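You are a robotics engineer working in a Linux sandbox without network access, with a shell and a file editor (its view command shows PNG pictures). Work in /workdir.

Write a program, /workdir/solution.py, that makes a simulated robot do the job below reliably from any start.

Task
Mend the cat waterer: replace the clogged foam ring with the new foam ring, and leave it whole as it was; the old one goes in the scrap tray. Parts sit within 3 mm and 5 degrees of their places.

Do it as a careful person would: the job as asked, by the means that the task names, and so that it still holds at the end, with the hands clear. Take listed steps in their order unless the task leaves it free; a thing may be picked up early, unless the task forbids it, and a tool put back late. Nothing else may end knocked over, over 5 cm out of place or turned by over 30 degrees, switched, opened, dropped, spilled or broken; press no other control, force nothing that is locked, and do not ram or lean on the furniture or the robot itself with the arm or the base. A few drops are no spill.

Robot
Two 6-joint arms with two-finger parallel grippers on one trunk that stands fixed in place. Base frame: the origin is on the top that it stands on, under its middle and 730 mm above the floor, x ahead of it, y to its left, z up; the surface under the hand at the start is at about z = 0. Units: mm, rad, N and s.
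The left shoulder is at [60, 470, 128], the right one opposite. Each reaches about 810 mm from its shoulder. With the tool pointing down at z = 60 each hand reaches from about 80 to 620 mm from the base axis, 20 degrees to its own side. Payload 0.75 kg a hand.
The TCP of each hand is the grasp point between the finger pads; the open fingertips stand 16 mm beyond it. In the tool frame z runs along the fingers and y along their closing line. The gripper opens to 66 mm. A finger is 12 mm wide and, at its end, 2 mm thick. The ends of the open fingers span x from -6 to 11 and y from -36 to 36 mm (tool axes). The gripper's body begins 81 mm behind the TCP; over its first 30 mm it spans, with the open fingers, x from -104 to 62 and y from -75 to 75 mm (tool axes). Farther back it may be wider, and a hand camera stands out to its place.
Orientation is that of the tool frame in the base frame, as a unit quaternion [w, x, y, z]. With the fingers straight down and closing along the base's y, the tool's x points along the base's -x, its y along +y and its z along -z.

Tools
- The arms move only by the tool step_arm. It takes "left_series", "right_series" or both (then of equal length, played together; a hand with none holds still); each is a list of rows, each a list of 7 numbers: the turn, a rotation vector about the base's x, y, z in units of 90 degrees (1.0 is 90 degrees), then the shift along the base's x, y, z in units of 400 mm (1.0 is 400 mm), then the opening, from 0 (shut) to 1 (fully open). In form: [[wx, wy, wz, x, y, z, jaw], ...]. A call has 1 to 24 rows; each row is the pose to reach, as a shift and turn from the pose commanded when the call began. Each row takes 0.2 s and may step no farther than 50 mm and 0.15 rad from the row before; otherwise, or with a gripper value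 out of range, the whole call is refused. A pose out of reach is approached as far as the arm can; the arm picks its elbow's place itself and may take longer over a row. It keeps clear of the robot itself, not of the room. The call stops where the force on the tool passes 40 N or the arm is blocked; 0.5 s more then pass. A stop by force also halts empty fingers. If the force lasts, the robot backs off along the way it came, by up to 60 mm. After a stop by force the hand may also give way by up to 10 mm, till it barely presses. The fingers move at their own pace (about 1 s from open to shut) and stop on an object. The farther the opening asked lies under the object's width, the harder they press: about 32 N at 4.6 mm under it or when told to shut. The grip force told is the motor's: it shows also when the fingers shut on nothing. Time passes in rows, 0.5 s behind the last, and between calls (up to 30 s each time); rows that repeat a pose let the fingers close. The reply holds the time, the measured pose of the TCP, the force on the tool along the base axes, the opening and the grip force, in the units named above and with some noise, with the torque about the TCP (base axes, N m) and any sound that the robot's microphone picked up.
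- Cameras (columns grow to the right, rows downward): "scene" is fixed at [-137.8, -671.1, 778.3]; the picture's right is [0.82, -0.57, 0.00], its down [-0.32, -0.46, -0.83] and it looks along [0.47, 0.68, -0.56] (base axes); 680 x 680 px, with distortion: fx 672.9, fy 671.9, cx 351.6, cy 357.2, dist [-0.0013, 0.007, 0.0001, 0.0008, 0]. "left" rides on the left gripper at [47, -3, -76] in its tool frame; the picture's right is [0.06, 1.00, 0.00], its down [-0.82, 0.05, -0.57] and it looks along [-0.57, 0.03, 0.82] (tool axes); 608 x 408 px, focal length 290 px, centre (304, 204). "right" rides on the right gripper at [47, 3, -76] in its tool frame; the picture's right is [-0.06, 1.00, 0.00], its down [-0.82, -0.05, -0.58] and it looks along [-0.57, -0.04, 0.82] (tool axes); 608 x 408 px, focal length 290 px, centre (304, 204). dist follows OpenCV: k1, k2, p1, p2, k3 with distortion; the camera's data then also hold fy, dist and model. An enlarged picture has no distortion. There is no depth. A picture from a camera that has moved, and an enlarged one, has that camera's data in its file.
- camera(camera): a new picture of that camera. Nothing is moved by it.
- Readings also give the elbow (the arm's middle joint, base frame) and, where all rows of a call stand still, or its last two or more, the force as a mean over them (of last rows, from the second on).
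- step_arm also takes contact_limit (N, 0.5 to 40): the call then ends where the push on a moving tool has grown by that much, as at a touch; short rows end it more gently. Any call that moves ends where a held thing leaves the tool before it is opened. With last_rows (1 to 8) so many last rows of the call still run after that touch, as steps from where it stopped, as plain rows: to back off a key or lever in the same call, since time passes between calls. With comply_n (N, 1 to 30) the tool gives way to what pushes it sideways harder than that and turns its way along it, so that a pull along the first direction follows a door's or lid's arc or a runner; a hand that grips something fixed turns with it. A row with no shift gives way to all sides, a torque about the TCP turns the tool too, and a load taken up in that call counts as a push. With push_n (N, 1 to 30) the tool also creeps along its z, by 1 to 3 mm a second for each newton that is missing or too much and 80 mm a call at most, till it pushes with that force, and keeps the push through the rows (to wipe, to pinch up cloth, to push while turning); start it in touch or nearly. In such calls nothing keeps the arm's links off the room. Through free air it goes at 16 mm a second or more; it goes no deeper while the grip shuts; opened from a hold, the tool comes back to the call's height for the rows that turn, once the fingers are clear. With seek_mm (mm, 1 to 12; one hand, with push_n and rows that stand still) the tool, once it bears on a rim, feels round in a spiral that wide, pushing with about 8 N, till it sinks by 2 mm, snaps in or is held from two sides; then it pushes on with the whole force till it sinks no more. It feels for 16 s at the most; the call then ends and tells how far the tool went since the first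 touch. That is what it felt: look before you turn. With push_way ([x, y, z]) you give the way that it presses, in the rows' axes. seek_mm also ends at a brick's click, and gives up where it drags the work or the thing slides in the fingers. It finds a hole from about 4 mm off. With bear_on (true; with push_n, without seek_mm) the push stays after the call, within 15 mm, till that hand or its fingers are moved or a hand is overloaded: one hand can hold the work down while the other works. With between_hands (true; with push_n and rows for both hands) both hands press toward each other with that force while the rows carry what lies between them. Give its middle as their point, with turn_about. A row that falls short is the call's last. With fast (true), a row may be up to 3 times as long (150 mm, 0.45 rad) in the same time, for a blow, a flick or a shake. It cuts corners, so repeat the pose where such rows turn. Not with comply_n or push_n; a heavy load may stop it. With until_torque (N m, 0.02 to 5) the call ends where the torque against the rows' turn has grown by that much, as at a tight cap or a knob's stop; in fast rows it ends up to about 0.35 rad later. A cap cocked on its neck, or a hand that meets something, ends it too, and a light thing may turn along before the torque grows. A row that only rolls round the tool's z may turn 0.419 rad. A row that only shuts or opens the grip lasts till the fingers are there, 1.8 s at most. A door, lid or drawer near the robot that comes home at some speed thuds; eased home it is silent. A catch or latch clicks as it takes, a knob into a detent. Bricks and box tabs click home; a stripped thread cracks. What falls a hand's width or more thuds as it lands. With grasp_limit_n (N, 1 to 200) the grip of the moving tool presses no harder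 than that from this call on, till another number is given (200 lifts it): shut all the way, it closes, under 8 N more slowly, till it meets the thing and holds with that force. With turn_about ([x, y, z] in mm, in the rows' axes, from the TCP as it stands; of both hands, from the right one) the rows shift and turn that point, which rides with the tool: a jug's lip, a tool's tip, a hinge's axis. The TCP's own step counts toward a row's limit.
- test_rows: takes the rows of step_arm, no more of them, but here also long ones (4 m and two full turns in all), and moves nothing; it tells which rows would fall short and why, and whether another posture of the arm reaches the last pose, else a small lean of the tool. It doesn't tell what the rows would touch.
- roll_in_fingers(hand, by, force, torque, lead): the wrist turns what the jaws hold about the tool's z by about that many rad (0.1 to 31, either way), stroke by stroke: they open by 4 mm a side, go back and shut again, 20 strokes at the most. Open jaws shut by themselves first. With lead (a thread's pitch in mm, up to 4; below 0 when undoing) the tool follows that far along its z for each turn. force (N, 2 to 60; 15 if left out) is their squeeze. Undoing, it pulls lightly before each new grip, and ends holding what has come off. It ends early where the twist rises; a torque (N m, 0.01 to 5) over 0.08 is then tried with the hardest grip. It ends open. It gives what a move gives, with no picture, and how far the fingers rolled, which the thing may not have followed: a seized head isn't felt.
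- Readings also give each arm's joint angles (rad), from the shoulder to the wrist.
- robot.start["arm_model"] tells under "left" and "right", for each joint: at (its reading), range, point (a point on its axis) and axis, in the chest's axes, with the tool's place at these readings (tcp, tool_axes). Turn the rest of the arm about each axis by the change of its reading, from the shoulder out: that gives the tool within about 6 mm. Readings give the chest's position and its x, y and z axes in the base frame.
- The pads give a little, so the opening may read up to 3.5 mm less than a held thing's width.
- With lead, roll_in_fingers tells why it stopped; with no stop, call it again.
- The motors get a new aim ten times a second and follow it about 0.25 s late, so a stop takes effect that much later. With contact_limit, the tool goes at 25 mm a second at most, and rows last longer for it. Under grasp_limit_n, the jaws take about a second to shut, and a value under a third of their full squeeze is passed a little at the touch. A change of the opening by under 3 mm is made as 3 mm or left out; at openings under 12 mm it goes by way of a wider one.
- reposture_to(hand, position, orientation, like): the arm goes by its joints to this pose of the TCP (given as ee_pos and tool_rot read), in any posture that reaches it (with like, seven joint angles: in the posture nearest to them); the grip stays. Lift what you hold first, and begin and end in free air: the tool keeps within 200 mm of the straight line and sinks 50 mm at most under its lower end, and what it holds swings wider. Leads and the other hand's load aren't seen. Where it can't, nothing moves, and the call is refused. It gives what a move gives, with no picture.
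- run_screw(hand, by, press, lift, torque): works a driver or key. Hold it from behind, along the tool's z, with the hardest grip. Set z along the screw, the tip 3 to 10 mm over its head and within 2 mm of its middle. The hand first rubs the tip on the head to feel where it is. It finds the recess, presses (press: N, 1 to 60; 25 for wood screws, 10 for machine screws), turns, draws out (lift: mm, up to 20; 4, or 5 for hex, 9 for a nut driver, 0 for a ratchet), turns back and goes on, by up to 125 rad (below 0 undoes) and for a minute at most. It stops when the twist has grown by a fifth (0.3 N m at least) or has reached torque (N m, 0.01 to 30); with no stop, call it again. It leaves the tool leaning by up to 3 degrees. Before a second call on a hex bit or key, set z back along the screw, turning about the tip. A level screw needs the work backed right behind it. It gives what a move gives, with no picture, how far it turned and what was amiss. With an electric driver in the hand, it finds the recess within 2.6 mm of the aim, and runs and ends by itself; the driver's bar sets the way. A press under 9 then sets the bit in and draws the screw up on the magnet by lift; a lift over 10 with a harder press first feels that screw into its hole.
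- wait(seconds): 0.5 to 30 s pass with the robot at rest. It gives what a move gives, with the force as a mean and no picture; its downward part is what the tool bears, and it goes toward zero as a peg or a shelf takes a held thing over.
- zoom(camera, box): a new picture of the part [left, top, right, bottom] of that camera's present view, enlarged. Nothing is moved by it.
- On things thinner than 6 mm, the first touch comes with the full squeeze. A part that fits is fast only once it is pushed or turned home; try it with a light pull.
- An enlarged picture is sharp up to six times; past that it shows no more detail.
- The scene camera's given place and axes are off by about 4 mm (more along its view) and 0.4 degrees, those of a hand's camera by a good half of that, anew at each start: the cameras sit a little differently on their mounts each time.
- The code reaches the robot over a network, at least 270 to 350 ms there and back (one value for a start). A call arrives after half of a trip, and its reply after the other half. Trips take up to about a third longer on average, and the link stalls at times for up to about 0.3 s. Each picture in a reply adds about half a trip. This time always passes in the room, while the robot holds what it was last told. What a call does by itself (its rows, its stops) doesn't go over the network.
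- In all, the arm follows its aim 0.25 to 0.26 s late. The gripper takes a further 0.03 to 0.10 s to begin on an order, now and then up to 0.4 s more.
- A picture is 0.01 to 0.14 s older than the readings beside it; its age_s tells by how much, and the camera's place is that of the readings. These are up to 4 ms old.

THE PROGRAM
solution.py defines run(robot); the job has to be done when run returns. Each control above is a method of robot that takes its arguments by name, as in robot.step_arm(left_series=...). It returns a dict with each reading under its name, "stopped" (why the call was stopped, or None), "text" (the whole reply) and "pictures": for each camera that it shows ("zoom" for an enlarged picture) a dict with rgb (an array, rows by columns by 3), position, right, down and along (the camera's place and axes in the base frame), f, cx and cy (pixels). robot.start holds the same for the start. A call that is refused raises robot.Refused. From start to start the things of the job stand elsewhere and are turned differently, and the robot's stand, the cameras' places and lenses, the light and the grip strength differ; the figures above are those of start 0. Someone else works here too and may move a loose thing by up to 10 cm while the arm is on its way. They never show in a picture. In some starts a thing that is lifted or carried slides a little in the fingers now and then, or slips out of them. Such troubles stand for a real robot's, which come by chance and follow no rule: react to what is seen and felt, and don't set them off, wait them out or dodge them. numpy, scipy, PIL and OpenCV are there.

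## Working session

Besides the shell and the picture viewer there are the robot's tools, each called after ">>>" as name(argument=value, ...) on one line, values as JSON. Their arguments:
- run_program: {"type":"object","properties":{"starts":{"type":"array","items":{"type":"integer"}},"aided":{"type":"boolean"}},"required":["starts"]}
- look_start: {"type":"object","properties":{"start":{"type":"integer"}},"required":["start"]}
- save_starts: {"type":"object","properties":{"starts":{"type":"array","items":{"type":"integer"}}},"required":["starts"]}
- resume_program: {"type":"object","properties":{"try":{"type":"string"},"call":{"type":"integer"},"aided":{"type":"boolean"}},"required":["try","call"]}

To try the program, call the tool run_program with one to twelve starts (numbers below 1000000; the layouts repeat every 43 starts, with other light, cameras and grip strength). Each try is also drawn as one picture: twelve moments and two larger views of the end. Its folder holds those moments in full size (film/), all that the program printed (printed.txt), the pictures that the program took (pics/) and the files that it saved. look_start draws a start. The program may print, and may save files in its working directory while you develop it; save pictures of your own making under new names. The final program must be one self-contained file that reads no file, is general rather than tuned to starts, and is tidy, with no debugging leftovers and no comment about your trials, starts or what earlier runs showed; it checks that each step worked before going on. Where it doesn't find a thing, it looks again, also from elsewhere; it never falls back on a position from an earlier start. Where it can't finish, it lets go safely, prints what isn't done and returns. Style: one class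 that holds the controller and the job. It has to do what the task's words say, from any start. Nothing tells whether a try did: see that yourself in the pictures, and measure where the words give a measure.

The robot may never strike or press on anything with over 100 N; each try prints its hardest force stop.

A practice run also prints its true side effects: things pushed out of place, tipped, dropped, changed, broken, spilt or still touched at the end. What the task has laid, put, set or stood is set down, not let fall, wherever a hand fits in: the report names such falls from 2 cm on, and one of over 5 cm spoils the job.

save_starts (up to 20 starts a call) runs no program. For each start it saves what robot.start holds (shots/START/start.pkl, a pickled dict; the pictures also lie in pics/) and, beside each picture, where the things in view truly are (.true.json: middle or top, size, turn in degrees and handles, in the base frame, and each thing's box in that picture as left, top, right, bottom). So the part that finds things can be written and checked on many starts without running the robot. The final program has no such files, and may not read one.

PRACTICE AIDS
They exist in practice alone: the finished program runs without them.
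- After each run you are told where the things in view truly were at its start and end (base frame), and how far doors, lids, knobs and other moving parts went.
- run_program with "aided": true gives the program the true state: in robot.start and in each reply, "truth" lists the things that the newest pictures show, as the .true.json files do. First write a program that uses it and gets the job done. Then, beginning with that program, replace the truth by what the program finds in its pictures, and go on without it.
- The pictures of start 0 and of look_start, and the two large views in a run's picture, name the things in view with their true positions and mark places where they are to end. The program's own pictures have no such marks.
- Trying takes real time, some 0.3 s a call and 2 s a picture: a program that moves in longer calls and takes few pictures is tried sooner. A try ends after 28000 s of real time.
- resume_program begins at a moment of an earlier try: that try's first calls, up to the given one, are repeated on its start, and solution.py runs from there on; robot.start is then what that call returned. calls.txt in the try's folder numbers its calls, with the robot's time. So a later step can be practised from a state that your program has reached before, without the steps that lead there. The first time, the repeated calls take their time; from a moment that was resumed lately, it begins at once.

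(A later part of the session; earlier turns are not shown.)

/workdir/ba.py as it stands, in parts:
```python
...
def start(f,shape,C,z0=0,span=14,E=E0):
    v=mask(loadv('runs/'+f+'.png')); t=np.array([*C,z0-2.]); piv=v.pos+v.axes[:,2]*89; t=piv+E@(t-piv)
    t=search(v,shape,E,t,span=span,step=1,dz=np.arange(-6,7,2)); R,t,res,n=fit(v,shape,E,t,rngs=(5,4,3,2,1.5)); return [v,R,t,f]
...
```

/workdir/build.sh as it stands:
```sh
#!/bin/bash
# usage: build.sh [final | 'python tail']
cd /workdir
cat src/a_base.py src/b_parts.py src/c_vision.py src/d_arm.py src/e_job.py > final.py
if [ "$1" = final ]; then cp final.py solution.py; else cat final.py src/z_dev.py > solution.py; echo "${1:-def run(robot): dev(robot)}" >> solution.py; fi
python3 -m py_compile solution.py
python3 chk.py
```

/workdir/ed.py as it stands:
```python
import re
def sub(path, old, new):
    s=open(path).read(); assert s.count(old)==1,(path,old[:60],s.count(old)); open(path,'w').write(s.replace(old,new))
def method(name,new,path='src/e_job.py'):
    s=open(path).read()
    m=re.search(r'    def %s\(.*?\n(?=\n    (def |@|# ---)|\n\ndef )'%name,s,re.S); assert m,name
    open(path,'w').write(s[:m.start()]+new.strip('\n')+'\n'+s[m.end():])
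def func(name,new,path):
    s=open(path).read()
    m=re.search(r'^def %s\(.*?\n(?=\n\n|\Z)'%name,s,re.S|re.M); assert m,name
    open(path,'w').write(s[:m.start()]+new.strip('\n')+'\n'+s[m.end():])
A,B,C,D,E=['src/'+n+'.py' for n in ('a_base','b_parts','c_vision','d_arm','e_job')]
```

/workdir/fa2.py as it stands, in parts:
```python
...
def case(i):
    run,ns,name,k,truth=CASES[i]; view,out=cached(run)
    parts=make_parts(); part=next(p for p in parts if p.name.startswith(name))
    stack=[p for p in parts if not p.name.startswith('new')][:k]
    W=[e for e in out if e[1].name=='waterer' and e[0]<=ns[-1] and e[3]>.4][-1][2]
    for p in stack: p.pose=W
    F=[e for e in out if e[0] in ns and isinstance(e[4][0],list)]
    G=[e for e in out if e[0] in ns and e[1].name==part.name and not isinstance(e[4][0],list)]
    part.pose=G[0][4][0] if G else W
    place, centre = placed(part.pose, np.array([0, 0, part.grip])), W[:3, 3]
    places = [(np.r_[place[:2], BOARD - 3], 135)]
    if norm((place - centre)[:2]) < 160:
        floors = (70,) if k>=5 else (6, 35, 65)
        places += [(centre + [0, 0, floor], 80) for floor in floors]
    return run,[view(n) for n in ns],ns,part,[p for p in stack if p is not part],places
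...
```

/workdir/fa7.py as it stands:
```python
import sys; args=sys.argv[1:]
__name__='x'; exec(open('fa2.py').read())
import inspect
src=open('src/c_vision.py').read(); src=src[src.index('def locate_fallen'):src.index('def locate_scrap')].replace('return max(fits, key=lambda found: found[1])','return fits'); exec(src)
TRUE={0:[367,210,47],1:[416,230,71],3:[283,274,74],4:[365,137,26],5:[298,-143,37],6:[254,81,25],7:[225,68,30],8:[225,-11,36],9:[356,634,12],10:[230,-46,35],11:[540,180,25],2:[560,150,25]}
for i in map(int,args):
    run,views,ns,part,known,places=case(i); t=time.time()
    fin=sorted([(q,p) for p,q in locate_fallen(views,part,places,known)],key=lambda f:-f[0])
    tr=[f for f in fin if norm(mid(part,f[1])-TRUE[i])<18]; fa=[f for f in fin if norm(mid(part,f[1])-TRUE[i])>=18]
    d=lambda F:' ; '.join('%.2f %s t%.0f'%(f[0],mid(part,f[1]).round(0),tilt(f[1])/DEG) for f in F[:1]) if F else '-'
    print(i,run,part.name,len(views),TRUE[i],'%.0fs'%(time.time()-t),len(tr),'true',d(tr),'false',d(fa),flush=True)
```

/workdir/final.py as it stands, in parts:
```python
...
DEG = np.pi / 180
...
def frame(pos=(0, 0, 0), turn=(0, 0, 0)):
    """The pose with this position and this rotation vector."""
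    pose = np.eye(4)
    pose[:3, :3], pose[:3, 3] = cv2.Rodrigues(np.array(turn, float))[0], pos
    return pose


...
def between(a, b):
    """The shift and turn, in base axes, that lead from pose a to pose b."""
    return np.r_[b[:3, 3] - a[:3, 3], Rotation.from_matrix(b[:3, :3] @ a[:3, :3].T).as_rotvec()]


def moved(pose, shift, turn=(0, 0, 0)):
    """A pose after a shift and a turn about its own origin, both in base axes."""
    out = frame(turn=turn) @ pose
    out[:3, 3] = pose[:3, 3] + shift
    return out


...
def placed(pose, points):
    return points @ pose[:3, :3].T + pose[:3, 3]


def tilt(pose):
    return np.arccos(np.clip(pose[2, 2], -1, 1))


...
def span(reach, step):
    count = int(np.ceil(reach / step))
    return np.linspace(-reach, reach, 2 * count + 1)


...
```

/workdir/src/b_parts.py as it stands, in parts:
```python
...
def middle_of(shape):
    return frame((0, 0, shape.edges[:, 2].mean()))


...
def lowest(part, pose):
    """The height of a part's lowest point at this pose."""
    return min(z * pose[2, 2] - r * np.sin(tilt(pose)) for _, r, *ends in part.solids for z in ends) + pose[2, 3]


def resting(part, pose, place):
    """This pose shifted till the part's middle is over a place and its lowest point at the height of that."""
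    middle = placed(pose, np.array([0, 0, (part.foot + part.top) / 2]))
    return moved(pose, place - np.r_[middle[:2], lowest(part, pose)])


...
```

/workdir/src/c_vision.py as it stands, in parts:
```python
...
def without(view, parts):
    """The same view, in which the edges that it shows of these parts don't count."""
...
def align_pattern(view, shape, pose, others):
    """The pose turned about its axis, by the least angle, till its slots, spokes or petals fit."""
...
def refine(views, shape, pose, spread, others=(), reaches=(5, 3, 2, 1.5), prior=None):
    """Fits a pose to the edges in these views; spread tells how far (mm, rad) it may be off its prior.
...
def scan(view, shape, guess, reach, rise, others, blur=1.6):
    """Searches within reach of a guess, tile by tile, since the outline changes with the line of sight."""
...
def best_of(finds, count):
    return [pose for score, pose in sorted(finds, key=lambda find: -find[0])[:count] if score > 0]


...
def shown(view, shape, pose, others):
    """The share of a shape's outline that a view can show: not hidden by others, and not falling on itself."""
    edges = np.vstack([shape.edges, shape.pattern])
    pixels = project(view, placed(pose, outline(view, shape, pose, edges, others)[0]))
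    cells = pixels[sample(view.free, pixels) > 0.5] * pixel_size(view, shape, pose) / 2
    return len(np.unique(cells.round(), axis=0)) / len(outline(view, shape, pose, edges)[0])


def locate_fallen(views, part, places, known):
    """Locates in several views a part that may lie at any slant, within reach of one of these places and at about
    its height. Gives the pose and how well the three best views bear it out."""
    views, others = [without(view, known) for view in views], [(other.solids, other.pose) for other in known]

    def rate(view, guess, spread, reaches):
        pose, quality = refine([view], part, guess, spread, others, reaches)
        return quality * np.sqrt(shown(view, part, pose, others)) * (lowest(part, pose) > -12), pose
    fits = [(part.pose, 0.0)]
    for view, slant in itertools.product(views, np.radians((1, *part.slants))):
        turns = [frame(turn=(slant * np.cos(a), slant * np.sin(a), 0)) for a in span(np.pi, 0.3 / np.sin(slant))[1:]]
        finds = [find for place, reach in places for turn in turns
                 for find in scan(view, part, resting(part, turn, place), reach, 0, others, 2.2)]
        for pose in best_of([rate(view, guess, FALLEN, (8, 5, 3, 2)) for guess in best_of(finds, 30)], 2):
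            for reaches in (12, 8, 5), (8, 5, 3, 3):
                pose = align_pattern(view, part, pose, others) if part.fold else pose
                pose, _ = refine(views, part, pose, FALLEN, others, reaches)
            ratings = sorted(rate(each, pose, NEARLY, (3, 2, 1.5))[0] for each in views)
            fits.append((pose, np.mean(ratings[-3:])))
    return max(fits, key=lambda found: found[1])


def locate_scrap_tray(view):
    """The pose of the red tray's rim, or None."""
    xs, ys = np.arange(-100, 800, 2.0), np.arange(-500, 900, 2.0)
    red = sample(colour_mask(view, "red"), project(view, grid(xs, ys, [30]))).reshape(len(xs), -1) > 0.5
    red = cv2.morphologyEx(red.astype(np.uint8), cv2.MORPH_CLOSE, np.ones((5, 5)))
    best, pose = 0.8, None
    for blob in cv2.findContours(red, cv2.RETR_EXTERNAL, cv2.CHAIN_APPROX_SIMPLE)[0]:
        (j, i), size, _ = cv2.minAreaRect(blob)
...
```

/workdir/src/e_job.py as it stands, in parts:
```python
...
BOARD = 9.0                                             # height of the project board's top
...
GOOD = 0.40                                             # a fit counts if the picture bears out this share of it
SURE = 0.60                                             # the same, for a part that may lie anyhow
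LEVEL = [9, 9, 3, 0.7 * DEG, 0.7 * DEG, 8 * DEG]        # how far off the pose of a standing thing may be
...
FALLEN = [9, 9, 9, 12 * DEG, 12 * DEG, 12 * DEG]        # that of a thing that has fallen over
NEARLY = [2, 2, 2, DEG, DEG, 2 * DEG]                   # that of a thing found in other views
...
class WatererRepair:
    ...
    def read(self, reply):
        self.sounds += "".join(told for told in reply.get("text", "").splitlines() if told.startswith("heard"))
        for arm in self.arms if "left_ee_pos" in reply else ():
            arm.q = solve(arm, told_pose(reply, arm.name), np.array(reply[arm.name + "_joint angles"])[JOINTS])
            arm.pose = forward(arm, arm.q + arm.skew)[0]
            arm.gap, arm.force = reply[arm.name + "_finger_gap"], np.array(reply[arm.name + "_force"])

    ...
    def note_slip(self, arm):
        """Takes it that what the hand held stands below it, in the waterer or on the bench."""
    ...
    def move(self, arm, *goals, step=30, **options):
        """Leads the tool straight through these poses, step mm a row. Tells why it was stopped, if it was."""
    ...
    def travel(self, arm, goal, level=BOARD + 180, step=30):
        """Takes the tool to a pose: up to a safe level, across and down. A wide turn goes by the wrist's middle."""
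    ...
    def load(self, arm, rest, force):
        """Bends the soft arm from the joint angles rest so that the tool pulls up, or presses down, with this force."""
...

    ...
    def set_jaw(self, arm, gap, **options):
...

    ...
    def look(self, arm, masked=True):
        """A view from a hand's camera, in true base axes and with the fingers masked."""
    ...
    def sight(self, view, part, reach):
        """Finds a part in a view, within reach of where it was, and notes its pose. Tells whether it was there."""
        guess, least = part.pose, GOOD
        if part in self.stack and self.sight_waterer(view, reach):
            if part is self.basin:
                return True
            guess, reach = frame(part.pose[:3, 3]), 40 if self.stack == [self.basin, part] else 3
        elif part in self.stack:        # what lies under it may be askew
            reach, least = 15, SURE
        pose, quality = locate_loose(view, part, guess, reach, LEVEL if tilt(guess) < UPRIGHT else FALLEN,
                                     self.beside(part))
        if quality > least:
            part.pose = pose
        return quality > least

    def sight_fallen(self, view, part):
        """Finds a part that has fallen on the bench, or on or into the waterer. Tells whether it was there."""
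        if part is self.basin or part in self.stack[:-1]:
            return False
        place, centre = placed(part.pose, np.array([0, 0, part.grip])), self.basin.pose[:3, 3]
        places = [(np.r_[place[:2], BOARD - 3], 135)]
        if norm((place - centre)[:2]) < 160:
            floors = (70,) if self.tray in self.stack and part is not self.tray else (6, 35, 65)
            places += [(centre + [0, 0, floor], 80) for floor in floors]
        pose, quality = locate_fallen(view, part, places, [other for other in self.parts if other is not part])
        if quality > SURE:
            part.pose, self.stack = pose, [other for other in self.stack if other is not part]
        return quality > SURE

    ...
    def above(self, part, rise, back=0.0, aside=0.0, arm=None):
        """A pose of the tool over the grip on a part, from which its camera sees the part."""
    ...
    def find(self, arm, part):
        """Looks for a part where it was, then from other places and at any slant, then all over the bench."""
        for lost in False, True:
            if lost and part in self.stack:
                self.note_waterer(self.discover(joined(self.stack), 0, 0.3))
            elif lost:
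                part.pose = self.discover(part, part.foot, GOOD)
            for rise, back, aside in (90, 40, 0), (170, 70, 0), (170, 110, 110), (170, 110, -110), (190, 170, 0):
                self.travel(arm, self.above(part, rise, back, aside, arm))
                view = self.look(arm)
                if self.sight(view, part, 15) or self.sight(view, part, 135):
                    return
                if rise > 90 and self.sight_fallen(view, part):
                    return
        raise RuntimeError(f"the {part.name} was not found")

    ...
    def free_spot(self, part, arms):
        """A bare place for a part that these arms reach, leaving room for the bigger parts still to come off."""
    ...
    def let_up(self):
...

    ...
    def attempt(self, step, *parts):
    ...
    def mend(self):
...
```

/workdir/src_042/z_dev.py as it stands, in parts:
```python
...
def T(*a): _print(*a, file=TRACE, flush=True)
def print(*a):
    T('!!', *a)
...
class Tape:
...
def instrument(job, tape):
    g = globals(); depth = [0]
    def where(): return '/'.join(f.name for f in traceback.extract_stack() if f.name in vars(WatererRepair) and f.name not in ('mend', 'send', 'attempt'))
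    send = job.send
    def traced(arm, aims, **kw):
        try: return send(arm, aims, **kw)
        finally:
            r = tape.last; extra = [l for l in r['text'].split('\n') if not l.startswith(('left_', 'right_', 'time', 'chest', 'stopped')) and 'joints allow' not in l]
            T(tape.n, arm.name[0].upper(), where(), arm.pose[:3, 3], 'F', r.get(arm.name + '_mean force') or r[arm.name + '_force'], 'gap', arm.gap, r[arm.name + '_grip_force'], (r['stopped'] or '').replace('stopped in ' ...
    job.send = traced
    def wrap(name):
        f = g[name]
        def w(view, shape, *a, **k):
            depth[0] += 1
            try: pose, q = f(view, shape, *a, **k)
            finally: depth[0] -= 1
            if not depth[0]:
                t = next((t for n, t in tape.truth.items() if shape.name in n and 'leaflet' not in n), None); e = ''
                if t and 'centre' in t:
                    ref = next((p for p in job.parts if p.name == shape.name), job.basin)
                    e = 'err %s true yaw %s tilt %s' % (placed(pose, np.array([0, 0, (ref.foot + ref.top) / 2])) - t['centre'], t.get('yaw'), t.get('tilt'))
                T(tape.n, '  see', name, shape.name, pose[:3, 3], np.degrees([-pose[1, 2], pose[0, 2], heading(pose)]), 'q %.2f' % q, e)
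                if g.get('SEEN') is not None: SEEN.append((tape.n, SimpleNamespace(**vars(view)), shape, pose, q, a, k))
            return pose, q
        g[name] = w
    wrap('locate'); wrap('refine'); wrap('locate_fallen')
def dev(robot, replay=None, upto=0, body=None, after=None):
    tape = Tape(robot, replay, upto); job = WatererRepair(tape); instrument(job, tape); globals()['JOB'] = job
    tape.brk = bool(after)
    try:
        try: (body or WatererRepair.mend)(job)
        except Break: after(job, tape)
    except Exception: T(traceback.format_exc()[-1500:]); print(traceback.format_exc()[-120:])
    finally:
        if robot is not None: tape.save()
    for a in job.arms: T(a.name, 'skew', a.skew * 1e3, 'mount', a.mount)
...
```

```bash
cd /workdir && python3 - <<'EOF'
from ed import *
sub(C,''' * (lowest(part, pose) > -12), pose''',''' * (lowest(part, pose) > -8 - 1.5 * spread[2]), pose''')
EOF
export OMP_NUM_THREADS=1; (timeout 570 python3 fa7.py 0 7 > /tmp/a.txt 2>&1 & timeout 570 python3 fa7.py 1 9 > /tmp/b.txt 2>&1; wait); cat /tmp/a.txt /tmp/b.txt; grep -n "true yaw" runs/028_start12/trace.txt | grep flower | tail -2 | cut -c1-200;  python3 - <<'EOF'
import pickle
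for r,n in (('028_start12',55),('027_start7',54)):
    log=pickle.load(open(f'/workdir/runs/{r}/log.pkl','rb'))
    print([ (t['centre'],t.get('tilt')) for t in log[n][2]['truth'] if 'flower' in t['name']])
EOF
```

```text
0 041_start54 clogged foam ring 5 [367, 210, 47] 50s 23 true 0.50 [365. 210.  50.] t45 false 0.23 [363. 190.  29.] t25
7 027_start0 riser tube 2 [225, 68, 30] 36s 10 true 0.56 [225.  68.  28.] t99 false 0.34 [122. 162.  25.] t95
1 028_start11 riser tube 3 [416, 230, 71] 70s 22 true 0.37 [414. 231.  72.] t40 false 0.33 [457. 269.  46.] t46
9 028_start14 riser tube 2 [356, 634, 12] 36s 1 true 0.00 [356. 637.  23.] t74 false 0.40 [463. 559.  12.] t110
132:74   see locate flower spout [344.9 144.    6. ] [ 0.9 -0.3  7.7] q 0.25 err [-188.7  -44.   105. ] true yaw -102.0 tilt 0
134:74   see locate_fallen flower spout [351.1  94.5  18.2] [-23.5  36.6 -28.7] q 0.37 err [-103.9  -41.4   74.5] true yaw -102.0 tilt 0
[([533.0, 186.0, 23.0], 0)]
[([557.0, 167.0, 28.0], 122)]
```

```bash
cd /workdir && python3 - <<'EOF'
from ed import *
sub(C,"best_of(finds, 30)], 2)","best_of(finds, 40)], 4)")
sub('fa2.py',"BOARD - 3], 135)","BOARD - 3], 225)")
EOF
export OMP_NUM_THREADS=1; (timeout 570 python3 fa7.py 11 2 7 > /tmp/a.txt 2>&1 & timeout 570 python3 fa7.py 1 9 > /tmp/b.txt 2>&1; wait); cat /tmp/a.txt /tmp/b.txt
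```

```text
11 028_start12 flower spout 5 [540, 180, 25] 85s 15 true 0.41 [526. 170.  30.] t72 false 0.51 [521. 169.  21.] t1
2 027_start7 flower spout 3 [560, 150, 25] 50s 9 true 0.37 [558. 166.  19.] t113 false 0.36 [537. 172.  26.] t127
7 027_start0 riser tube 2 [225, 68, 30] 127s 10 true 0.56 [225.  68.  28.] t99 false 0.36 [136. 211.  10.] t107
1 028_start11 riser tube 3 [416, 230, 71] 151s 27 true 0.37 [414. 231.  72.] t40 false 0.42 [565. 304.  53.] t44
9 028_start14 riser tube 2 [356, 634, 12] 140s 4 true 0.46 [355. 635.  20.] t99 false 0.40 [463. 559.  12.] t110
```

```bash
cd /workdir && python3 - <<'EOF'
from ed import *
func('locate_fallen','''
def locate_fallen(views, part, places, known):
    """Searches several views for a part that may lie at any slant, within reach of one of these places and at about
    its height. Gives the likeliest poses."""
    views, others = [without(view, known) for view in views], [(other.solids, other.pose) for other in known]

    def rate(view, guess, spread, reaches):
        pose, quality = refine([view], part, guess, spread, others, reaches)
        sunk = lowest(part, pose) < -8 - 1.5 * spread[2]
        return 0.0 if sunk else quality * np.sqrt(shown(view, part, pose, others)), pose

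    def apart(a, b):
        return norm(((a - b) @ middle_of(part))[:2, 3])
    fits, poses = [], []
    for view, slant in itertools.product(views, np.radians((1, *part.slants))):
        turns = [frame(turn=(slant * np.cos(a), slant * np.sin(a), 0)) for a in span(np.pi, 0.3 / np.sin(slant))[1:]]
        finds = [find for place, reach in places for turn in turns
                 for find in scan(view, part, resting(part, turn, place), reach, 0, others, 2.2)]
        for pose in best_of([rate(view, guess, FALLEN, (8, 5, 3, 2)) for guess in best_of(finds, 40)], 4):
            for reaches in (12, 8, 5), (8, 5, 3, 3):
                pose = align_pattern(view, part, pose, others) if part.fold else pose
                pose, _ = refine(views, part, pose, FALLEN, others, reaches)
            ratings = sorted(rate(each, pose, NEARLY, (3, 2, 1.5))[0] for each in views)
            fits.append((np.mean(ratings[-3:]) - 0.25 - apart(pose, part.pose) / 2000, pose))
    for pose in best_of(fits, len(fits)):
        if all(apart(pose, other) > 25 for other in poses):
            poses.append(pose)
    return poses[:3]
''',C)
method('sight_fallen','''
    def sight_fallen(self, arm, views, part):
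        """Searches these views for a part that has fallen on the bench, or on or into the waterer, and takes a closer
        look where it seems to be. Tells whether it was there."""
        if part is self.basin or part in self.stack[:-1]:
            return False
        place, centre = placed(part.pose, np.array([0, 0, part.grip])), self.basin.pose[:3, 3]
        places = [(np.r_[place[:2], BOARD - 3], 225)]
        if norm((place - centre)[:2]) < 160:
            floors = (70,) if self.tray in self.stack and part is not self.tray else (6, 35, 65)
            places += [(centre + [0, 0, floor], 80) for floor in floors]
        before = part.pose, self.stack
        self.stack = [other for other in self.stack if other is not part]
        for pose in locate_fallen(views, part, places, [other for other in self.parts if other is not part]):
            part.pose = pose
            self.travel(arm, self.above(part, 70, 20, arm=arm))
            if self.sight(self.look(arm), part, 15):
                return True
        part.pose, self.stack = before
        return False
''')
sub(E,'''            for rise, back, aside in (90, 40, 0), (170, 70, 0), (170, 110, 110), (170, 110, -110), (190, 170, 0):
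                self.travel(arm, self.above(part, rise, back, aside, arm))
                view = self.look(arm)
                if self.sight(view, part, 15) or self.sight(view, part, 135):
                    return
                if rise > 90 and self.sight_fallen(view, part):
                    return
''','''            views = []
            for rise, back, aside in (90, 40, 0), (170, 70, 0), (150, 70, 80), (150, 70, -80), (190, 170, 0):
                self.travel(arm, self.above(part, rise, back, aside, arm))
                views.append(self.look(arm))
                if self.sight(views[-1], part, 15) or self.sight(views[-1], part, 135):
                    return
            if self.sight_fallen(arm, views, part):
                return
''')
sub(E,'''        guess, least = part.pose, GOOD
''','''        guess, least = part.pose, GOOD if reach < 50 or part in self.stack else SURE
''')
sub(E,'''SURE = 0.60                                             # the same, for a part that may lie anyhow''','''SURE = 0.55                                             # the same, for a part that is not where it should be''')
sub('src/z_dev.py',"""wrap('locate'); wrap('refine'); wrap('locate_fallen')""","""wrap('locate'); wrap('refine')
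    lf = g['locate_fallen']
    def lf2(views, part, *a):
        depth[0] += 1
        try: out = lf(views, part, *a)
        finally: depth[0] -= 1
        t = next((t for n, t in tape.truth.items() if part.name in n), None)
        T(tape.n, '  locate_fallen', part.name, [(placed(p, np.array([0, 0, (part.foot + part.top) / 2])), round(tilt(p) / DEG)) for p in out], t and (t['centre'], t.get('tilt')))
        return out
    g['locate_fallen'] = lf2""")
sub('src/z_dev.py',"SimpleNamespace(**vars(view))","SimpleNamespace(**vars(view[0] if isinstance(view, list) else view))")
EOF
./build.sh 'def run(robot): dev(robot,"041_start54",138)'; sed -n 150,166p runs/041_start54/trace.txt | cut -c1-200
```

```text
127   see locate clogged foam ring [355.5 198.5   7.5] [-0.1  0.1  0.1] q 0.78 
128 L scrap_old_ring/take/grasp/settle/move [358.8 199.   69.4] F [-0.14, -0.35, 1.42] gap 65.9 0.1 
129 L scrap_old_ring/take/grasp/lower/move [358.5 198.3  41. ] F [0.4, 0.04, 1.28] gap 65.9 0.0 
130 L scrap_old_ring/take/grasp/set_jaw [357.  198.7  38.5] F [-0.61, 0.33, 0.88] gap 55.4 4.1 
131 L scrap_old_ring/take/grasp/rise/move [359.1 199.7 132.9] F [0.18, -0.06, -2.21] gap 49.7 2.4 row 12 (left hand): the held thing left the tool; the comman
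!! The clogged foam ring slipped from the fingers.
132 L withdraw/set_jaw [358.6 199.7 132.9] F [-1.18, 1.0, -1.13] gap 65.9 0.0 
133 L withdraw/rise/move [359.5 199.5 185.8] F [0.27, -0.28, -1.87] gap 65.9 0.1 
134 R withdraw/set_jaw [ 304.7 -130.7  252.7] F [-1.1, -0.55, -0.49] gap 65.9 0.0 
135 R withdraw/rise/move [ 304.8 -130.5  252.8] F [-0.36, -0.58, -0.11] gap 65.9 0.1 
136 L scrap_old_ring/find_scrap_tray/travel/move [250.6 468.5 286.9] F [1.07, -0.05, -1.81] gap 65.9 0.0 
138 L scrap_old_ring/take/find/travel/move [313.5 198.1 127.4] F [0.28, 0.14, 1.18] gap 65.9 0.0 
139   see locate waterer [355.4 198.2   7.7] [-0.1  0.2  0. ] q 0.49 
139   see refine waterer [355.3 198.1   7.7] [-0.1  0.2  0. ] q 0.59 
139   see locate clogged foam ring [360.9 202.9   7.1] [ 0.  -0.1  0. ] q 0.17 
139   see locate clogged foam ring [362.2 201.9   8.8] [-1.  -2.4  0. ] q 0.19 
139   see locate waterer [355.4 198.2   7.7] [-0.1  0.2  0. ] q 0.49 
```

```bash
cd /workdir && cat > tail2.py <<'EOF'
def run(robot):
    def x(job,tape):
        job.read(robot.start)
        for a in job.arms: a.aim=a.q; a.holds=None; a.jaw=1.0
        job.old_ring.pose=job.basin.pose; job.stack=job.parts[:3]
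        job.attempt(job.scrap_old_ring); job.attempt(job.seat_pump)
    dev(robot,"041_start54",130,after=x)
EOF
./build.sh "$(cat tail2.py)"
```

```text
(no output)
```

>>> resume_program(try="041_start54", call=138, aided=true)

```text
start 54: the program ran to its end; ended at 514 s after 58 calls; force stops 0; side effects: none; picture: runs/045_start54/film.png
truly, at the start (base frame, mm): new foam ring middle [256.0, -46.0, 25.0], turned 41.0 degrees; filter tray middle [360.0, 200.0, 77.0], turned -90.0 degrees; carbon filter middle [360.0, 200.0, 77.0], turned -90.0 degrees; steel top middle [360.0, 200.0, 91.0], turned -90.0 degrees; riser tube middle [360.0, 200.0, 90.0], turned -90.0 degrees; flower spout middle [360.0, 200.0, 131.0], turned -90.0 degrees; scrap top [310.0, 470.0, 13.0], turned -90.0 degrees; red shorts middle [304.0, -379.0, 34.0], its own corners (two of the hem, then the upper outer ends) [[258.0, -369.0, 1.0], [267.0, -498.0, 1.0], [371.0, -497.0, 5.0], [397.0, -349.0, 2.0]], the middle of its top edge [324.0, -455.0, 1.0], 18% lying open; scrap tray middle [310.0, 470.0, 22.0], turned -90.0 degrees; waterer basin middle [360.0, 200.0, 44.0], turned -90.0 degrees; grey project board middle [360.0, 200.0, 5.0], turned -90.0 degrees; address label middle [240.0, 710.0, 77.0], turned -90.0 degrees
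truly, at the end (base frame, mm): new foam ring middle [256.0, -46.0, 25.0], turned 41.0 degrees; filter tray middle [231.0, 325.0, 27.0], turned -91.0 degrees; carbon filter middle [102.0, 220.0, 14.0], turned -91.0 degrees; steel top middle [453.0, 368.0, 27.0], turned -89.0 degrees; cordless pump middle [361.0, 200.0, 38.0], turned -91.0 degrees; riser tube middle [116.0, 86.0, 42.0], turned -97.0 degrees; flower spout middle [286.0, 62.0, 23.0], turned -91.0 degrees; clogged foam ring middle [311.0, 468.0, 29.0], turned -108.0 degrees; scrap top [310.0, 470.0, 13.0], turned -90.0 degrees; waterer basin middle [361.0, 200.0, 44.0], turned -91.0 degrees; grey project board middle [360.0, 200.0, 5.0], turned -90.0 degrees; scrap tray middle [310.0, 470.0, 22.0], turned -90.0 degrees; cat waterer leaflet middle [657.0, 200.0, 133.0], turned -90.0 degrees; red shorts middle [304.0, -379.0, 34.0], its own corners (two of the hem, then the upper outer ends) [[258.0, -369.0, 1.0], [267.0, -498.0, 1.0], [371.0, -497.0, 5.0], [397.0, -349.0, 2.0]], the middle of its top edge [324.0, -455.0, 1.0], 18% lying open
truly, parts that move: small brown carton right wall turns from 90 (shut) to 0 (open) degrees: 2 at the start, 2 to 2 on the way, 2 at the end; small brown carton back wall turns from 90 (shut) to 0 (open) degrees: 178 at the start, 178 to 178 on the way, 178 at the end
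The clogged foam ring has fallen over.
The clogged foam ring is no longer where it was.
calls 188 time 513.2
```

```bash
cd /workdir; cat tr.sh; ./tr.sh 045_start54 131 188 | sed 's/scrap_old_ring\///' | cut -c1-210
```

```text
#!/bin/bash
# tr.sh run from to : compact trace
awk -v a=${2:-0} -v b=${3:-99999} '{n=($1+0>0)?$1+0:n} n>=a && n<=b' /workdir/runs/$1*/trace.txt | grep -v '^  File\|^    [a-z~^]' | sed 's/take_off\///; s/true yaw/ty/; s/scrap_old_ring\///; s/put_on\///; s/  see locate/ see/; s/  see refine/ ref/; s/\/move / /; s/; the commanded.*//; s/ (\(left\|right\) hand)//; s/  */ /g; s/\[ /[/g' | cut -c1-170
131 L find_scrap_tray/travel [251.7 466.5 277.4] F [0.59, 0.07, -1.52] gap 65.9 0.1 
133 L take/find/travel [315.1 200. 128.4] F [-0.09, 0.03, 1.5] gap 65.9 0.0 
134 see waterer [355.3 198.4 7.7] [-0.1 0.2 0.1] q 0.50 err [-5.6 -1.6 -1.3] ty -91.0 tilt 0
134 ref waterer [355.3 198.4 7.7] [-0.1 0.2 0.1] q 0.60 err [-5.6 -1.6 -1.3] ty -91.0 tilt 0
134 see clogged foam ring [360.5 203.3 6.6] [0. -0.1 0. ] q 0.21 err [-10.5 -7.7 -22.4] ty -84.0 tilt 45
134 see clogged foam ring [363.5 201. 6.9] [-6.1 -3.9 0.2] q 0.31 err [-9. -7.6 -22.3] ty -84.0 tilt 45
134 see waterer [355.3 198.4 7.7] [-0. 0.2 0.1] q 0.50 err [-5.6 -1.6 -1.3] ty -91.0 tilt 0
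134 ref waterer [355.3 198.4 7.7] [-0.1 0.2 0.1] q 0.60 err [-5.6 -1.6 -1.3] ty -91.0 tilt 0
134 see clogged foam ring [360.5 203.3 6.6] [0. -0.1 0. ] q 0.21 err [-10.5 -7.7 -22.4] ty -84.0 tilt 45
134 see clogged foam ring [363.5 201. 7. ] [-6.1 -3.9 0.1] q 0.31 err [-9. -7.6 -22.2] ty -84.0 tilt 45
135 L take/find/travel [285.4 197.3 210.6] F [2.35, -2.25, 0.4] gap 65.9 0.0 
136 see waterer [355.7 198. 7.9] [0.1 0.2 0. ] q 0.51 err [-5.1 -2. -1.1] ty -91.0 tilt 0
136 ref waterer [355.7 198.1 8. ] [0.1 0.3 0. ] q 0.62 err [-5.2 -2. -1. ] ty -91.0 tilt 0
136 see clogged foam ring [357.3 202.1 8.3] [-0.1 -0. -0. ] q 0.24 err [-13.8 -8.9 -20.7] ty -84.0 tilt 45
136 see clogged foam ring [359.3 200.1 3.5] [-3. -0.7 0.7] q 0.30 err [-12. -9.8 -25.5] ty -84.0 tilt 45
136 see waterer [355.7 198. 8. ] [0.1 0.2 0. ] q 0.51 err [-5.2 -2. -1. ] ty -91.0 tilt 0
136 ref waterer [355.7 198.1 8. ] [0.1 0.3 0. ] q 0.63 err [-5.2 -2. -1. ] ty -91.0 tilt 0
136 see clogged foam ring [357.1 202. 8.3] [-0. -0.1 0. ] q 0.24 err [-13.9 -9. -20.7] ty -84.0 tilt 45
136 see clogged foam ring [358.9 200. 4.4] [-2.6 -1. -0.3] q 0.28 err [-12.4 -9.9 -24.7] ty -84.0 tilt 45
137 L take/find/travel [285.2 277. 193.7] F [2.26, -2.39, 1.09] gap 65.9 0.1 
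138 see waterer [355.3 197.3 8.5] [0.2 0.1 0. ] q 0.49 err [-5.6 -2.8 -0.5] ty -91.0 tilt 0
138 ref waterer [355.3 197.4 8.6] [0.2 0.1 0.1] q 0.60 err [-5.7 -2.7 -0.4] ty -91.0 tilt 0
138 see clogged foam ring [363.4 193.8 9.5] [-0. -0. -0.] q 0.26 err [-7.6 -17.2 -19.5] ty -84.0 tilt 45
138 see clogged foam ring [363.1 194.9 11.9] [-0.1 -0.7 -0.2] q 0.26 err [-8.2 -16.1 -17.1] ty -84.0 tilt 45
138 see waterer [355.3 197.3 8.5] [0.2 0.1 0.1] q 0.49 err [-5.7 -2.8 -0.5] ty -91.0 tilt 0
138 ref waterer [355.3 197.4 8.6] [0.2 0.1 0.1] q 0.60 err [-5.7 -2.7 -0.4] ty -91.0 tilt 0
138 see clogged foam ring [363.4 193.8 9.5] [-0. -0. -0.] q 0.26 err [-7.6 -17.2 -19.5] ty -84.0 tilt 45
138 see clogged foam ring [363.2 194.4 11.2] [-0.2 -0.6 -0.2] q 0.26 err [-8. -16.5 -17.8] ty -84.0 tilt 45
139 L take/find/travel [282.7 115.5 187.4] F [-2.1, 3.55, -1.44] gap 65.9 0.1 
140 see waterer [362.6 193.1 8.2] [-0. -0. -0.] q 0.19 err [1.6 -6.9 -0.8] ty -91.0 tilt 0
140 ref waterer [362. 192.6 8.5] [0. -0.2 0. ] q 0.22 err [0.9 -7.5 -0.5] ty -91.0 tilt 0
140 see clogged foam ring [362.7 207.5 9.3] [0.2 0.1 0. ] q 0.23 err [-8.3 -3.6 -19.7] ty -84.0 tilt 45
140 see clogged foam ring [362.9 204.6 11.8] [-2.5 -2.7 0.2] q 0.26 err [-9.1 -5.4 -17.3] ty -84.0 tilt 45
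140 see waterer [355.4 198. 8.1] [-0.2 0.4 0.1] q 0.37 err [-5.4 -1.9 -0.9] ty -91.0 tilt 0
140 ref waterer [355.2 197.8 8. ] [-0.4 0.6 0.1] q 0.45 err [-5.5 -2. -1. ] ty -91.0 tilt 0
140 see clogged foam ring [359.5 202.9 7.2] [-0. -0. 0.] q 0.17 err [-11.6 -8.1 -21.8] ty -84.0 tilt 45
140 see clogged foam ring [363.2 205.1 11.4] [-2.3 -2.5 -0.2] q 0.26 err [-8.8 -5. -17.7] ty -84.0 tilt 45
141 L take/find/travel [186.5 196.1 237.2] F [1.42, -3.2, 1.06] gap 65.9 0.0 
142 see waterer [355.7 197.2 8. ] [-0. 0.3 0. ] q 0.50 err [-5.1 -2.8 -1. ] ty -91.0 tilt 0
142 ref waterer [355.4 197.1 8.1] [-0.1 0.5 0. ] q 0.63 err [-5.3 -2.8 -0.9] ty -91.0 tilt 0
142 see clogged foam ring [359.7 199.3 8.1] [0. -0.1 -0. ] q 0.28 err [-11.4 -11.7 -20.9] ty -84.0 tilt 45
142 see clogged foam ring [362.3 198.7 9.4] [-4. 2.1 0.1] q 0.31 err [-7.9 -10.8 -19.6] ty -84.0 tilt 45
142 see waterer [355.7 197.2 7.9] [-0. 0.3 0. ] q 0.50 err [-5.1 -2.8 -1.1] ty -91.0 tilt 0
142 ref waterer [355.4 197.1 8.1] [-0.1 0.5 0. ] q 0.63 err [-5.3 -2.8 -0.9] ty -91.0 tilt 0
142 see clogged foam ring [359.7 199.3 7.9] [-0. -0.1 -0. ] q 0.28 err [-11.3 -11.7 -21.1] ty -84.0 tilt 45
142 see clogged foam ring [362.3 198.7 9.3] [-4. 2.1 0.1] q 0.31 err [-7.9 -10.8 -19.7] ty -84.0 tilt 45
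142 locate_fallen clogged foam ring [(array([365.3, 210.3, 50.1]), 45), (array([487.2, 200.1, 34.6]), 42)] ([371.0, 211.0, 51.0], 45)
143 L take/find/sight_fallen/travel [349.7 218.8 125.9] F [0.17, -0.37, 1.18] gap 65.9 0.0 
144 see clogged foam ring [356. 199. 32.5] [-30.9 26.3 -1.4] q 0.63 err [-4.9 -0.1 -3. ] ty -84.0 tilt 45
!! The clogged foam ring has fallen over.
145 L take/stand_up/grasp/travel [368. 213.8 101. ] F [0.09, -0.24, 0.78] gap 65.9 0.1 
146 see clogged foam ring [355.4 199.4 33.6] [-30.8 26.5 -1.5] q 0.52 err [-5.4 0.2 -1.9] ty -84.0 tilt 45
146 see clogged foam ring [355.5 199.5 32.9] [-29.4 25.4 -1.4] q 0.53 err [-5.7 -0.2 -1.9] ty -84.0 tilt 45
147 L take/stand_up/grasp/settle [367.2 215.5 85.7] F [0.48, -0.48, 1.2] gap 65.9 0.0 
148 L take/stand_up/grasp/settle [368.6 214.3 85. ] F [-2.63, 2.32, -0.44] gap 65.9 0.1 
149 L take/stand_up/grasp/lower [368.9 214.3 51.9] F [0.19, -0.05, 1.82] gap 65.9 0.1 
150 L take/stand_up/grasp/set_jaw [368.6 214.9 49.8] F [-0.09, 0.33, 0.85] gap 54.7 2.0 
151 L take/stand_up/grasp/rise [369.4 214.3 137.6] F [0.12, -0.11, -2.09] gap 54.4 1.5 
153 L take/stand_up/set_down/travel [395.3 671.8 61.8] F [0.3, -0.39, 1.49] gap 54.4 1.1 
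154 see clogged foam ring [393.4 667.7 34.5] [3.6 -5.7 35.4] q 0.56 err [-4.8 -3.7 -0.7] ty -81.0 tilt 7
154 see clogged foam ring [393.7 667.6 34.5] [3.7 -5.7 9.1] q 0.60 err [-4.5 -3.8 -0.7] ty -81.0 tilt 7
155 L take/stand_up/set_down [400.7 671. 37.2] F [-2.49, -1.78, 0.92] gap 54.4 1.5 
156 L take/stand_up/set_down/lower [402. 672.9 25.5] F [-2.45, -3.89, 5.21] gap 54.4 1.6 row 7: touch
157 L take/stand_up/set_down/release/set_jaw [403.1 671.1 25.6] F [2.83, -2.54, 1.45] gap 65.5 0.1 
158 L take/stand_up/set_down/release/rise [403.4 671.2 86.4] F [0.21, -0.06, -2.95] gap 65.9 0.0 
159 see clogged foam ring [398. 672.2 -4.5] [-0. 0.2 9.9] q 0.64 err [-3. -1.8 -0.5] ty -106.0 tilt 0
160 L take/find/travel [358.6 675.5 119.8] F [-0.23, -0.16, 1.63] gap 65.9 0.1 
161 see clogged foam ring [398.9 672.1 -5.2] [0.1 0.1 9.8] q 0.72 err [-2. -2. -1.2] ty -106.0 tilt 0
162 L take/grasp/travel [400.9 670.4 74.2] F [0.14, 0.22, 1.42] gap 65.9 0.1 
163 see clogged foam ring [411.7 685.3 -4.7] [0.1 0.1 9.8] q 0.14 err [13.7 -42.7 -0.7] ty -109.0 tilt 0
163 see clogged foam ring [407.1 681. 3.8] [0. -1. 9.8] q 0.15 err [8.7 -47. 7.8] ty -109.0 tilt 0
!! The clogged foam ring is no longer where it was.
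164 L withdraw/set_jaw [400.9 670.4 74.2] F [0.28, 0.19, 1.55] gap 65.9 0.0 
165 L withdraw/rise [403. 671.3 187.1] F [0.51, 0.15, -2.12] gap 65.9 0.0 
166 R withdraw/set_jaw [304.5 -130.7 252.7] F [-0.96, -0.41, -0.75] gap 65.9 0.0 
167 R withdraw/rise [304.5 -130.7 252.7] F [-0.68, -0.45, -0.13] gap 65.9 0.0 
168 L find_scrap_tray/travel [249.7 466.4 287.5] F [2.58, -0.04, 1.65] gap 65.9 0.2 
170 L take/find/travel [357.9 671.3 112.8] F [0.17, 0.22, 1.11] gap 65.9 0.0 
171 see clogged foam ring [383.7 687.6 -5.8] [0.1 0.1 9.8] q 0.12 err [-14.2 -40.5 -1.8] ty -109.0 tilt 0
171 see clogged foam ring [384. 686.7 -4.9] [-1.8 0.1 9.8] q 0.13 err [-14. -40.6 -0.9] ty -109.0 tilt 0
171 see clogged foam ring [396.7 725.7 -5.1] [0.1 -0.1 9.7] q 0.75 err [-1.3 -2.3 -1.1] ty -109.0 tilt 0
172 L take/grasp/travel [399.5 725.5 72.9] F [0.46, 0.34, 1.44] gap 65.9 0.2 
173 see clogged foam ring [396.2 726.2 -4.9] [0.1 -0.2 9.7] q 0.72 err [-1.9 -1.9 -0.9] ty -109.0 tilt 0
174 L take/grasp/settle [398.3 726.6 57. ] F [0.57, 0.01, 1.39] gap 65.9 0.1 
175 L take/grasp/lower [398.4 726.9 29.7] F [0.36, 0.8, 1.54] gap 65.9 0.1 
176 L take/grasp/set_jaw [398.7 726. 28.3] F [-0.39, -0.49, 1.14] gap 51.1 5.0 
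177 L take/grasp/rise [400.2 726.6 134. ] F [0.66, 0.38, -1.88] gap 50.0 1.2 
178 L stand_at/set_down/travel [309.2 469.4 79.5] F [0.12, 0.22, 1.36] gap 50.0 1.8 
179 see clogged foam ring [306.4 469.8 46.2] [1.4 -0.7 9.6] q 0.72 err [-3.8 -1.7 -0.8] ty -109.0 tilt 1
180 L stand_at/set_down [307.5 467.8 47.3] F [0.28, -0.47, 1.64] gap 50.0 2.0 
181 L stand_at/set_down/lower [309.6 467.6 34.7] F [-0.03, 0.8, 4.45] gap 50.0 1.8 
182 L stand_at/set_down/release/set_jaw [309.4 466.4 34. ] F [0.1, -0.23, 1.68] gap 65.9 0.0 
183 L stand_at/set_down/release/rise [308.6 466.2 87.1] F [0.54, 0.19, -2.25] gap 65.9 0.0 
184 see clogged foam ring [306.5 466.8 5.9] [0.2 -0.3 10.6] q 0.75 err [-4.6 -1.3 -1.1] ty -108.0 tilt 0
185 L find_scrap_tray/travel [253.5 467. 282.9] F [0.63, -0.01, -1.63] gap 65.9 0.1 
187 L seat_pump/sits/find/travel [315.6 198.4 126.3] F [0.2, -0.25, 1.16] gap 65.9 0.1 
188 see waterer [355.4 198.4 7.8] [-0. 0.1 0.1] q 0.63 err [-5.6 -1.6 -1.2] ty -91.0 tilt 0
188 ref waterer [355.4 198.4 7.9] [-0.1 0.2 0.1] q 0.63 err [-5.5 -1.6 -1.1] ty -91.0 tilt 0
188 see pump [354.9 198.5 8.3] [0.2 0.1 -0. ] q 0.57 err [-6. -1.6 -2.2] ty -91.0 tilt 0
188 see pump [354.8 198.8 8.1] [1.1 0.7 -0.1] q 0.61 err [-5.9 -1.7 -2.4] ty -91.0 tilt 0
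left skew [5.4 4.8 0.6 2.4 20.3 20. ] mount [2.3 -0.8 -2.1]
right skew [2.2 2.6 -0.1 -6.6 28.7 20.9] mount [0.8 1.4 -4.3]
!! calls 188 time 513.2
```

```bash
cd /workdir && rm -rf src_045 && cp -r src src_045 && cat > tail3.py <<'EOF'
def drops(count_of, seed):
    def body(job):
        rng = np.random.default_rng(seed); let_up, count = job.let_up, {}
        pairs = [(p.name, n) for p in job.parts[4:] for n in (0, 1)] + [('clogged foam ring', 0), ('new foam ring', 1)]
        plan = {pairs[i]: rng.uniform(0, 1) for i in rng.choice(len(pairs), count_of, replace=False)}
        def hook():
            let_up(); arm = job.left; part = arm.holds; names = [f.name for f in traceback.extract_stack()]
            if part is None or 'grasp' not in names or 'stand_up' in names: return
            f = plan.pop((part.name, int('put_on' in names)), None)
            if f is None: return
            to = job.basin.pose if 'put_on' in names else job.scrap if part is job.old_ring else job.free_spot(part, [arm])
            job.move(arm, moved(arm.pose, f * between(arm.pose, to)[:3] * [1, 1, 0]))
            print('DROP', part.name, 'on' if 'put_on' in names else 'off', between(job.basin.pose, arm.pose)[:2].round())
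            arm.holds = None; job.set_jaw(arm, 66); job.move(arm, moved(arm.pose, (0, 0, 40))); arm.holds = part; job.note_slip(arm)
        job.let_up = hook; job.mend()
    return body
def run(robot): dev(robot, body=drops(3, int(abs(sum(robot.start['left_ee_pos'] + robot.start['right_ee_pos'])) * 10)))
EOF
./build.sh "$(cat tail3.py)"; grep -h "slipped" runs/02[5679]*/printed.txt runs/03[0-9]*/printed.txt runs/041*/printed.txt | sort | uniq -c; grep -l "slipped" runs/029*/printed.txt runs/03[15]*/printed.txt runs/041*/printed.txt | while read f; do echo $f $(grep -h slipped $f | sed 's/ slipped.*//; s/The //' | tr '\n' ','); done
```

```text
      7 The clogged foam ring slipped from the fingers.
      7 The filter tray slipped from the fingers.
      2 The flower spout slipped from the fingers.
     20 The new foam ring slipped from the fingers.
      1 The riser tube slipped from the fingers.
      2 The steel top slipped from the fingers.
runs/029_start21/printed.txt new foam ring,new foam ring,
runs/029_start23/printed.txt steel top,
runs/029_start24/printed.txt filter tray,
runs/029_start26/printed.txt new foam ring,new foam ring,
runs/029_start27/printed.txt clogged foam ring,
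runs/031_start28/printed.txt new foam ring,
runs/031_start31/printed.txt clogged foam ring,
runs/031_start40/printed.txt clogged foam ring,
runs/035_start41/printed.txt new foam ring,
runs/035_start43/printed.txt filter tray,clogged foam ring,new foam ring,new foam ring,
runs/035_start44/printed.txt filter tray,
runs/035_start45/printed.txt new foam ring,
runs/035_start48/printed.txt new foam ring,
runs/041_start54/printed.txt clogged foam ring,
runs/041_start56/printed.txt new foam ring,new foam ring,
runs/041_start58/printed.txt new foam ring,new foam ring,
runs/041_start59/printed.txt new foam ring,
runs/041_start60/printed.txt new foam ring,new foam ring,
runs/041_start61/printed.txt clogged foam ring,
runs/041_start64/printed.txt new foam ring,new foam ring,
```

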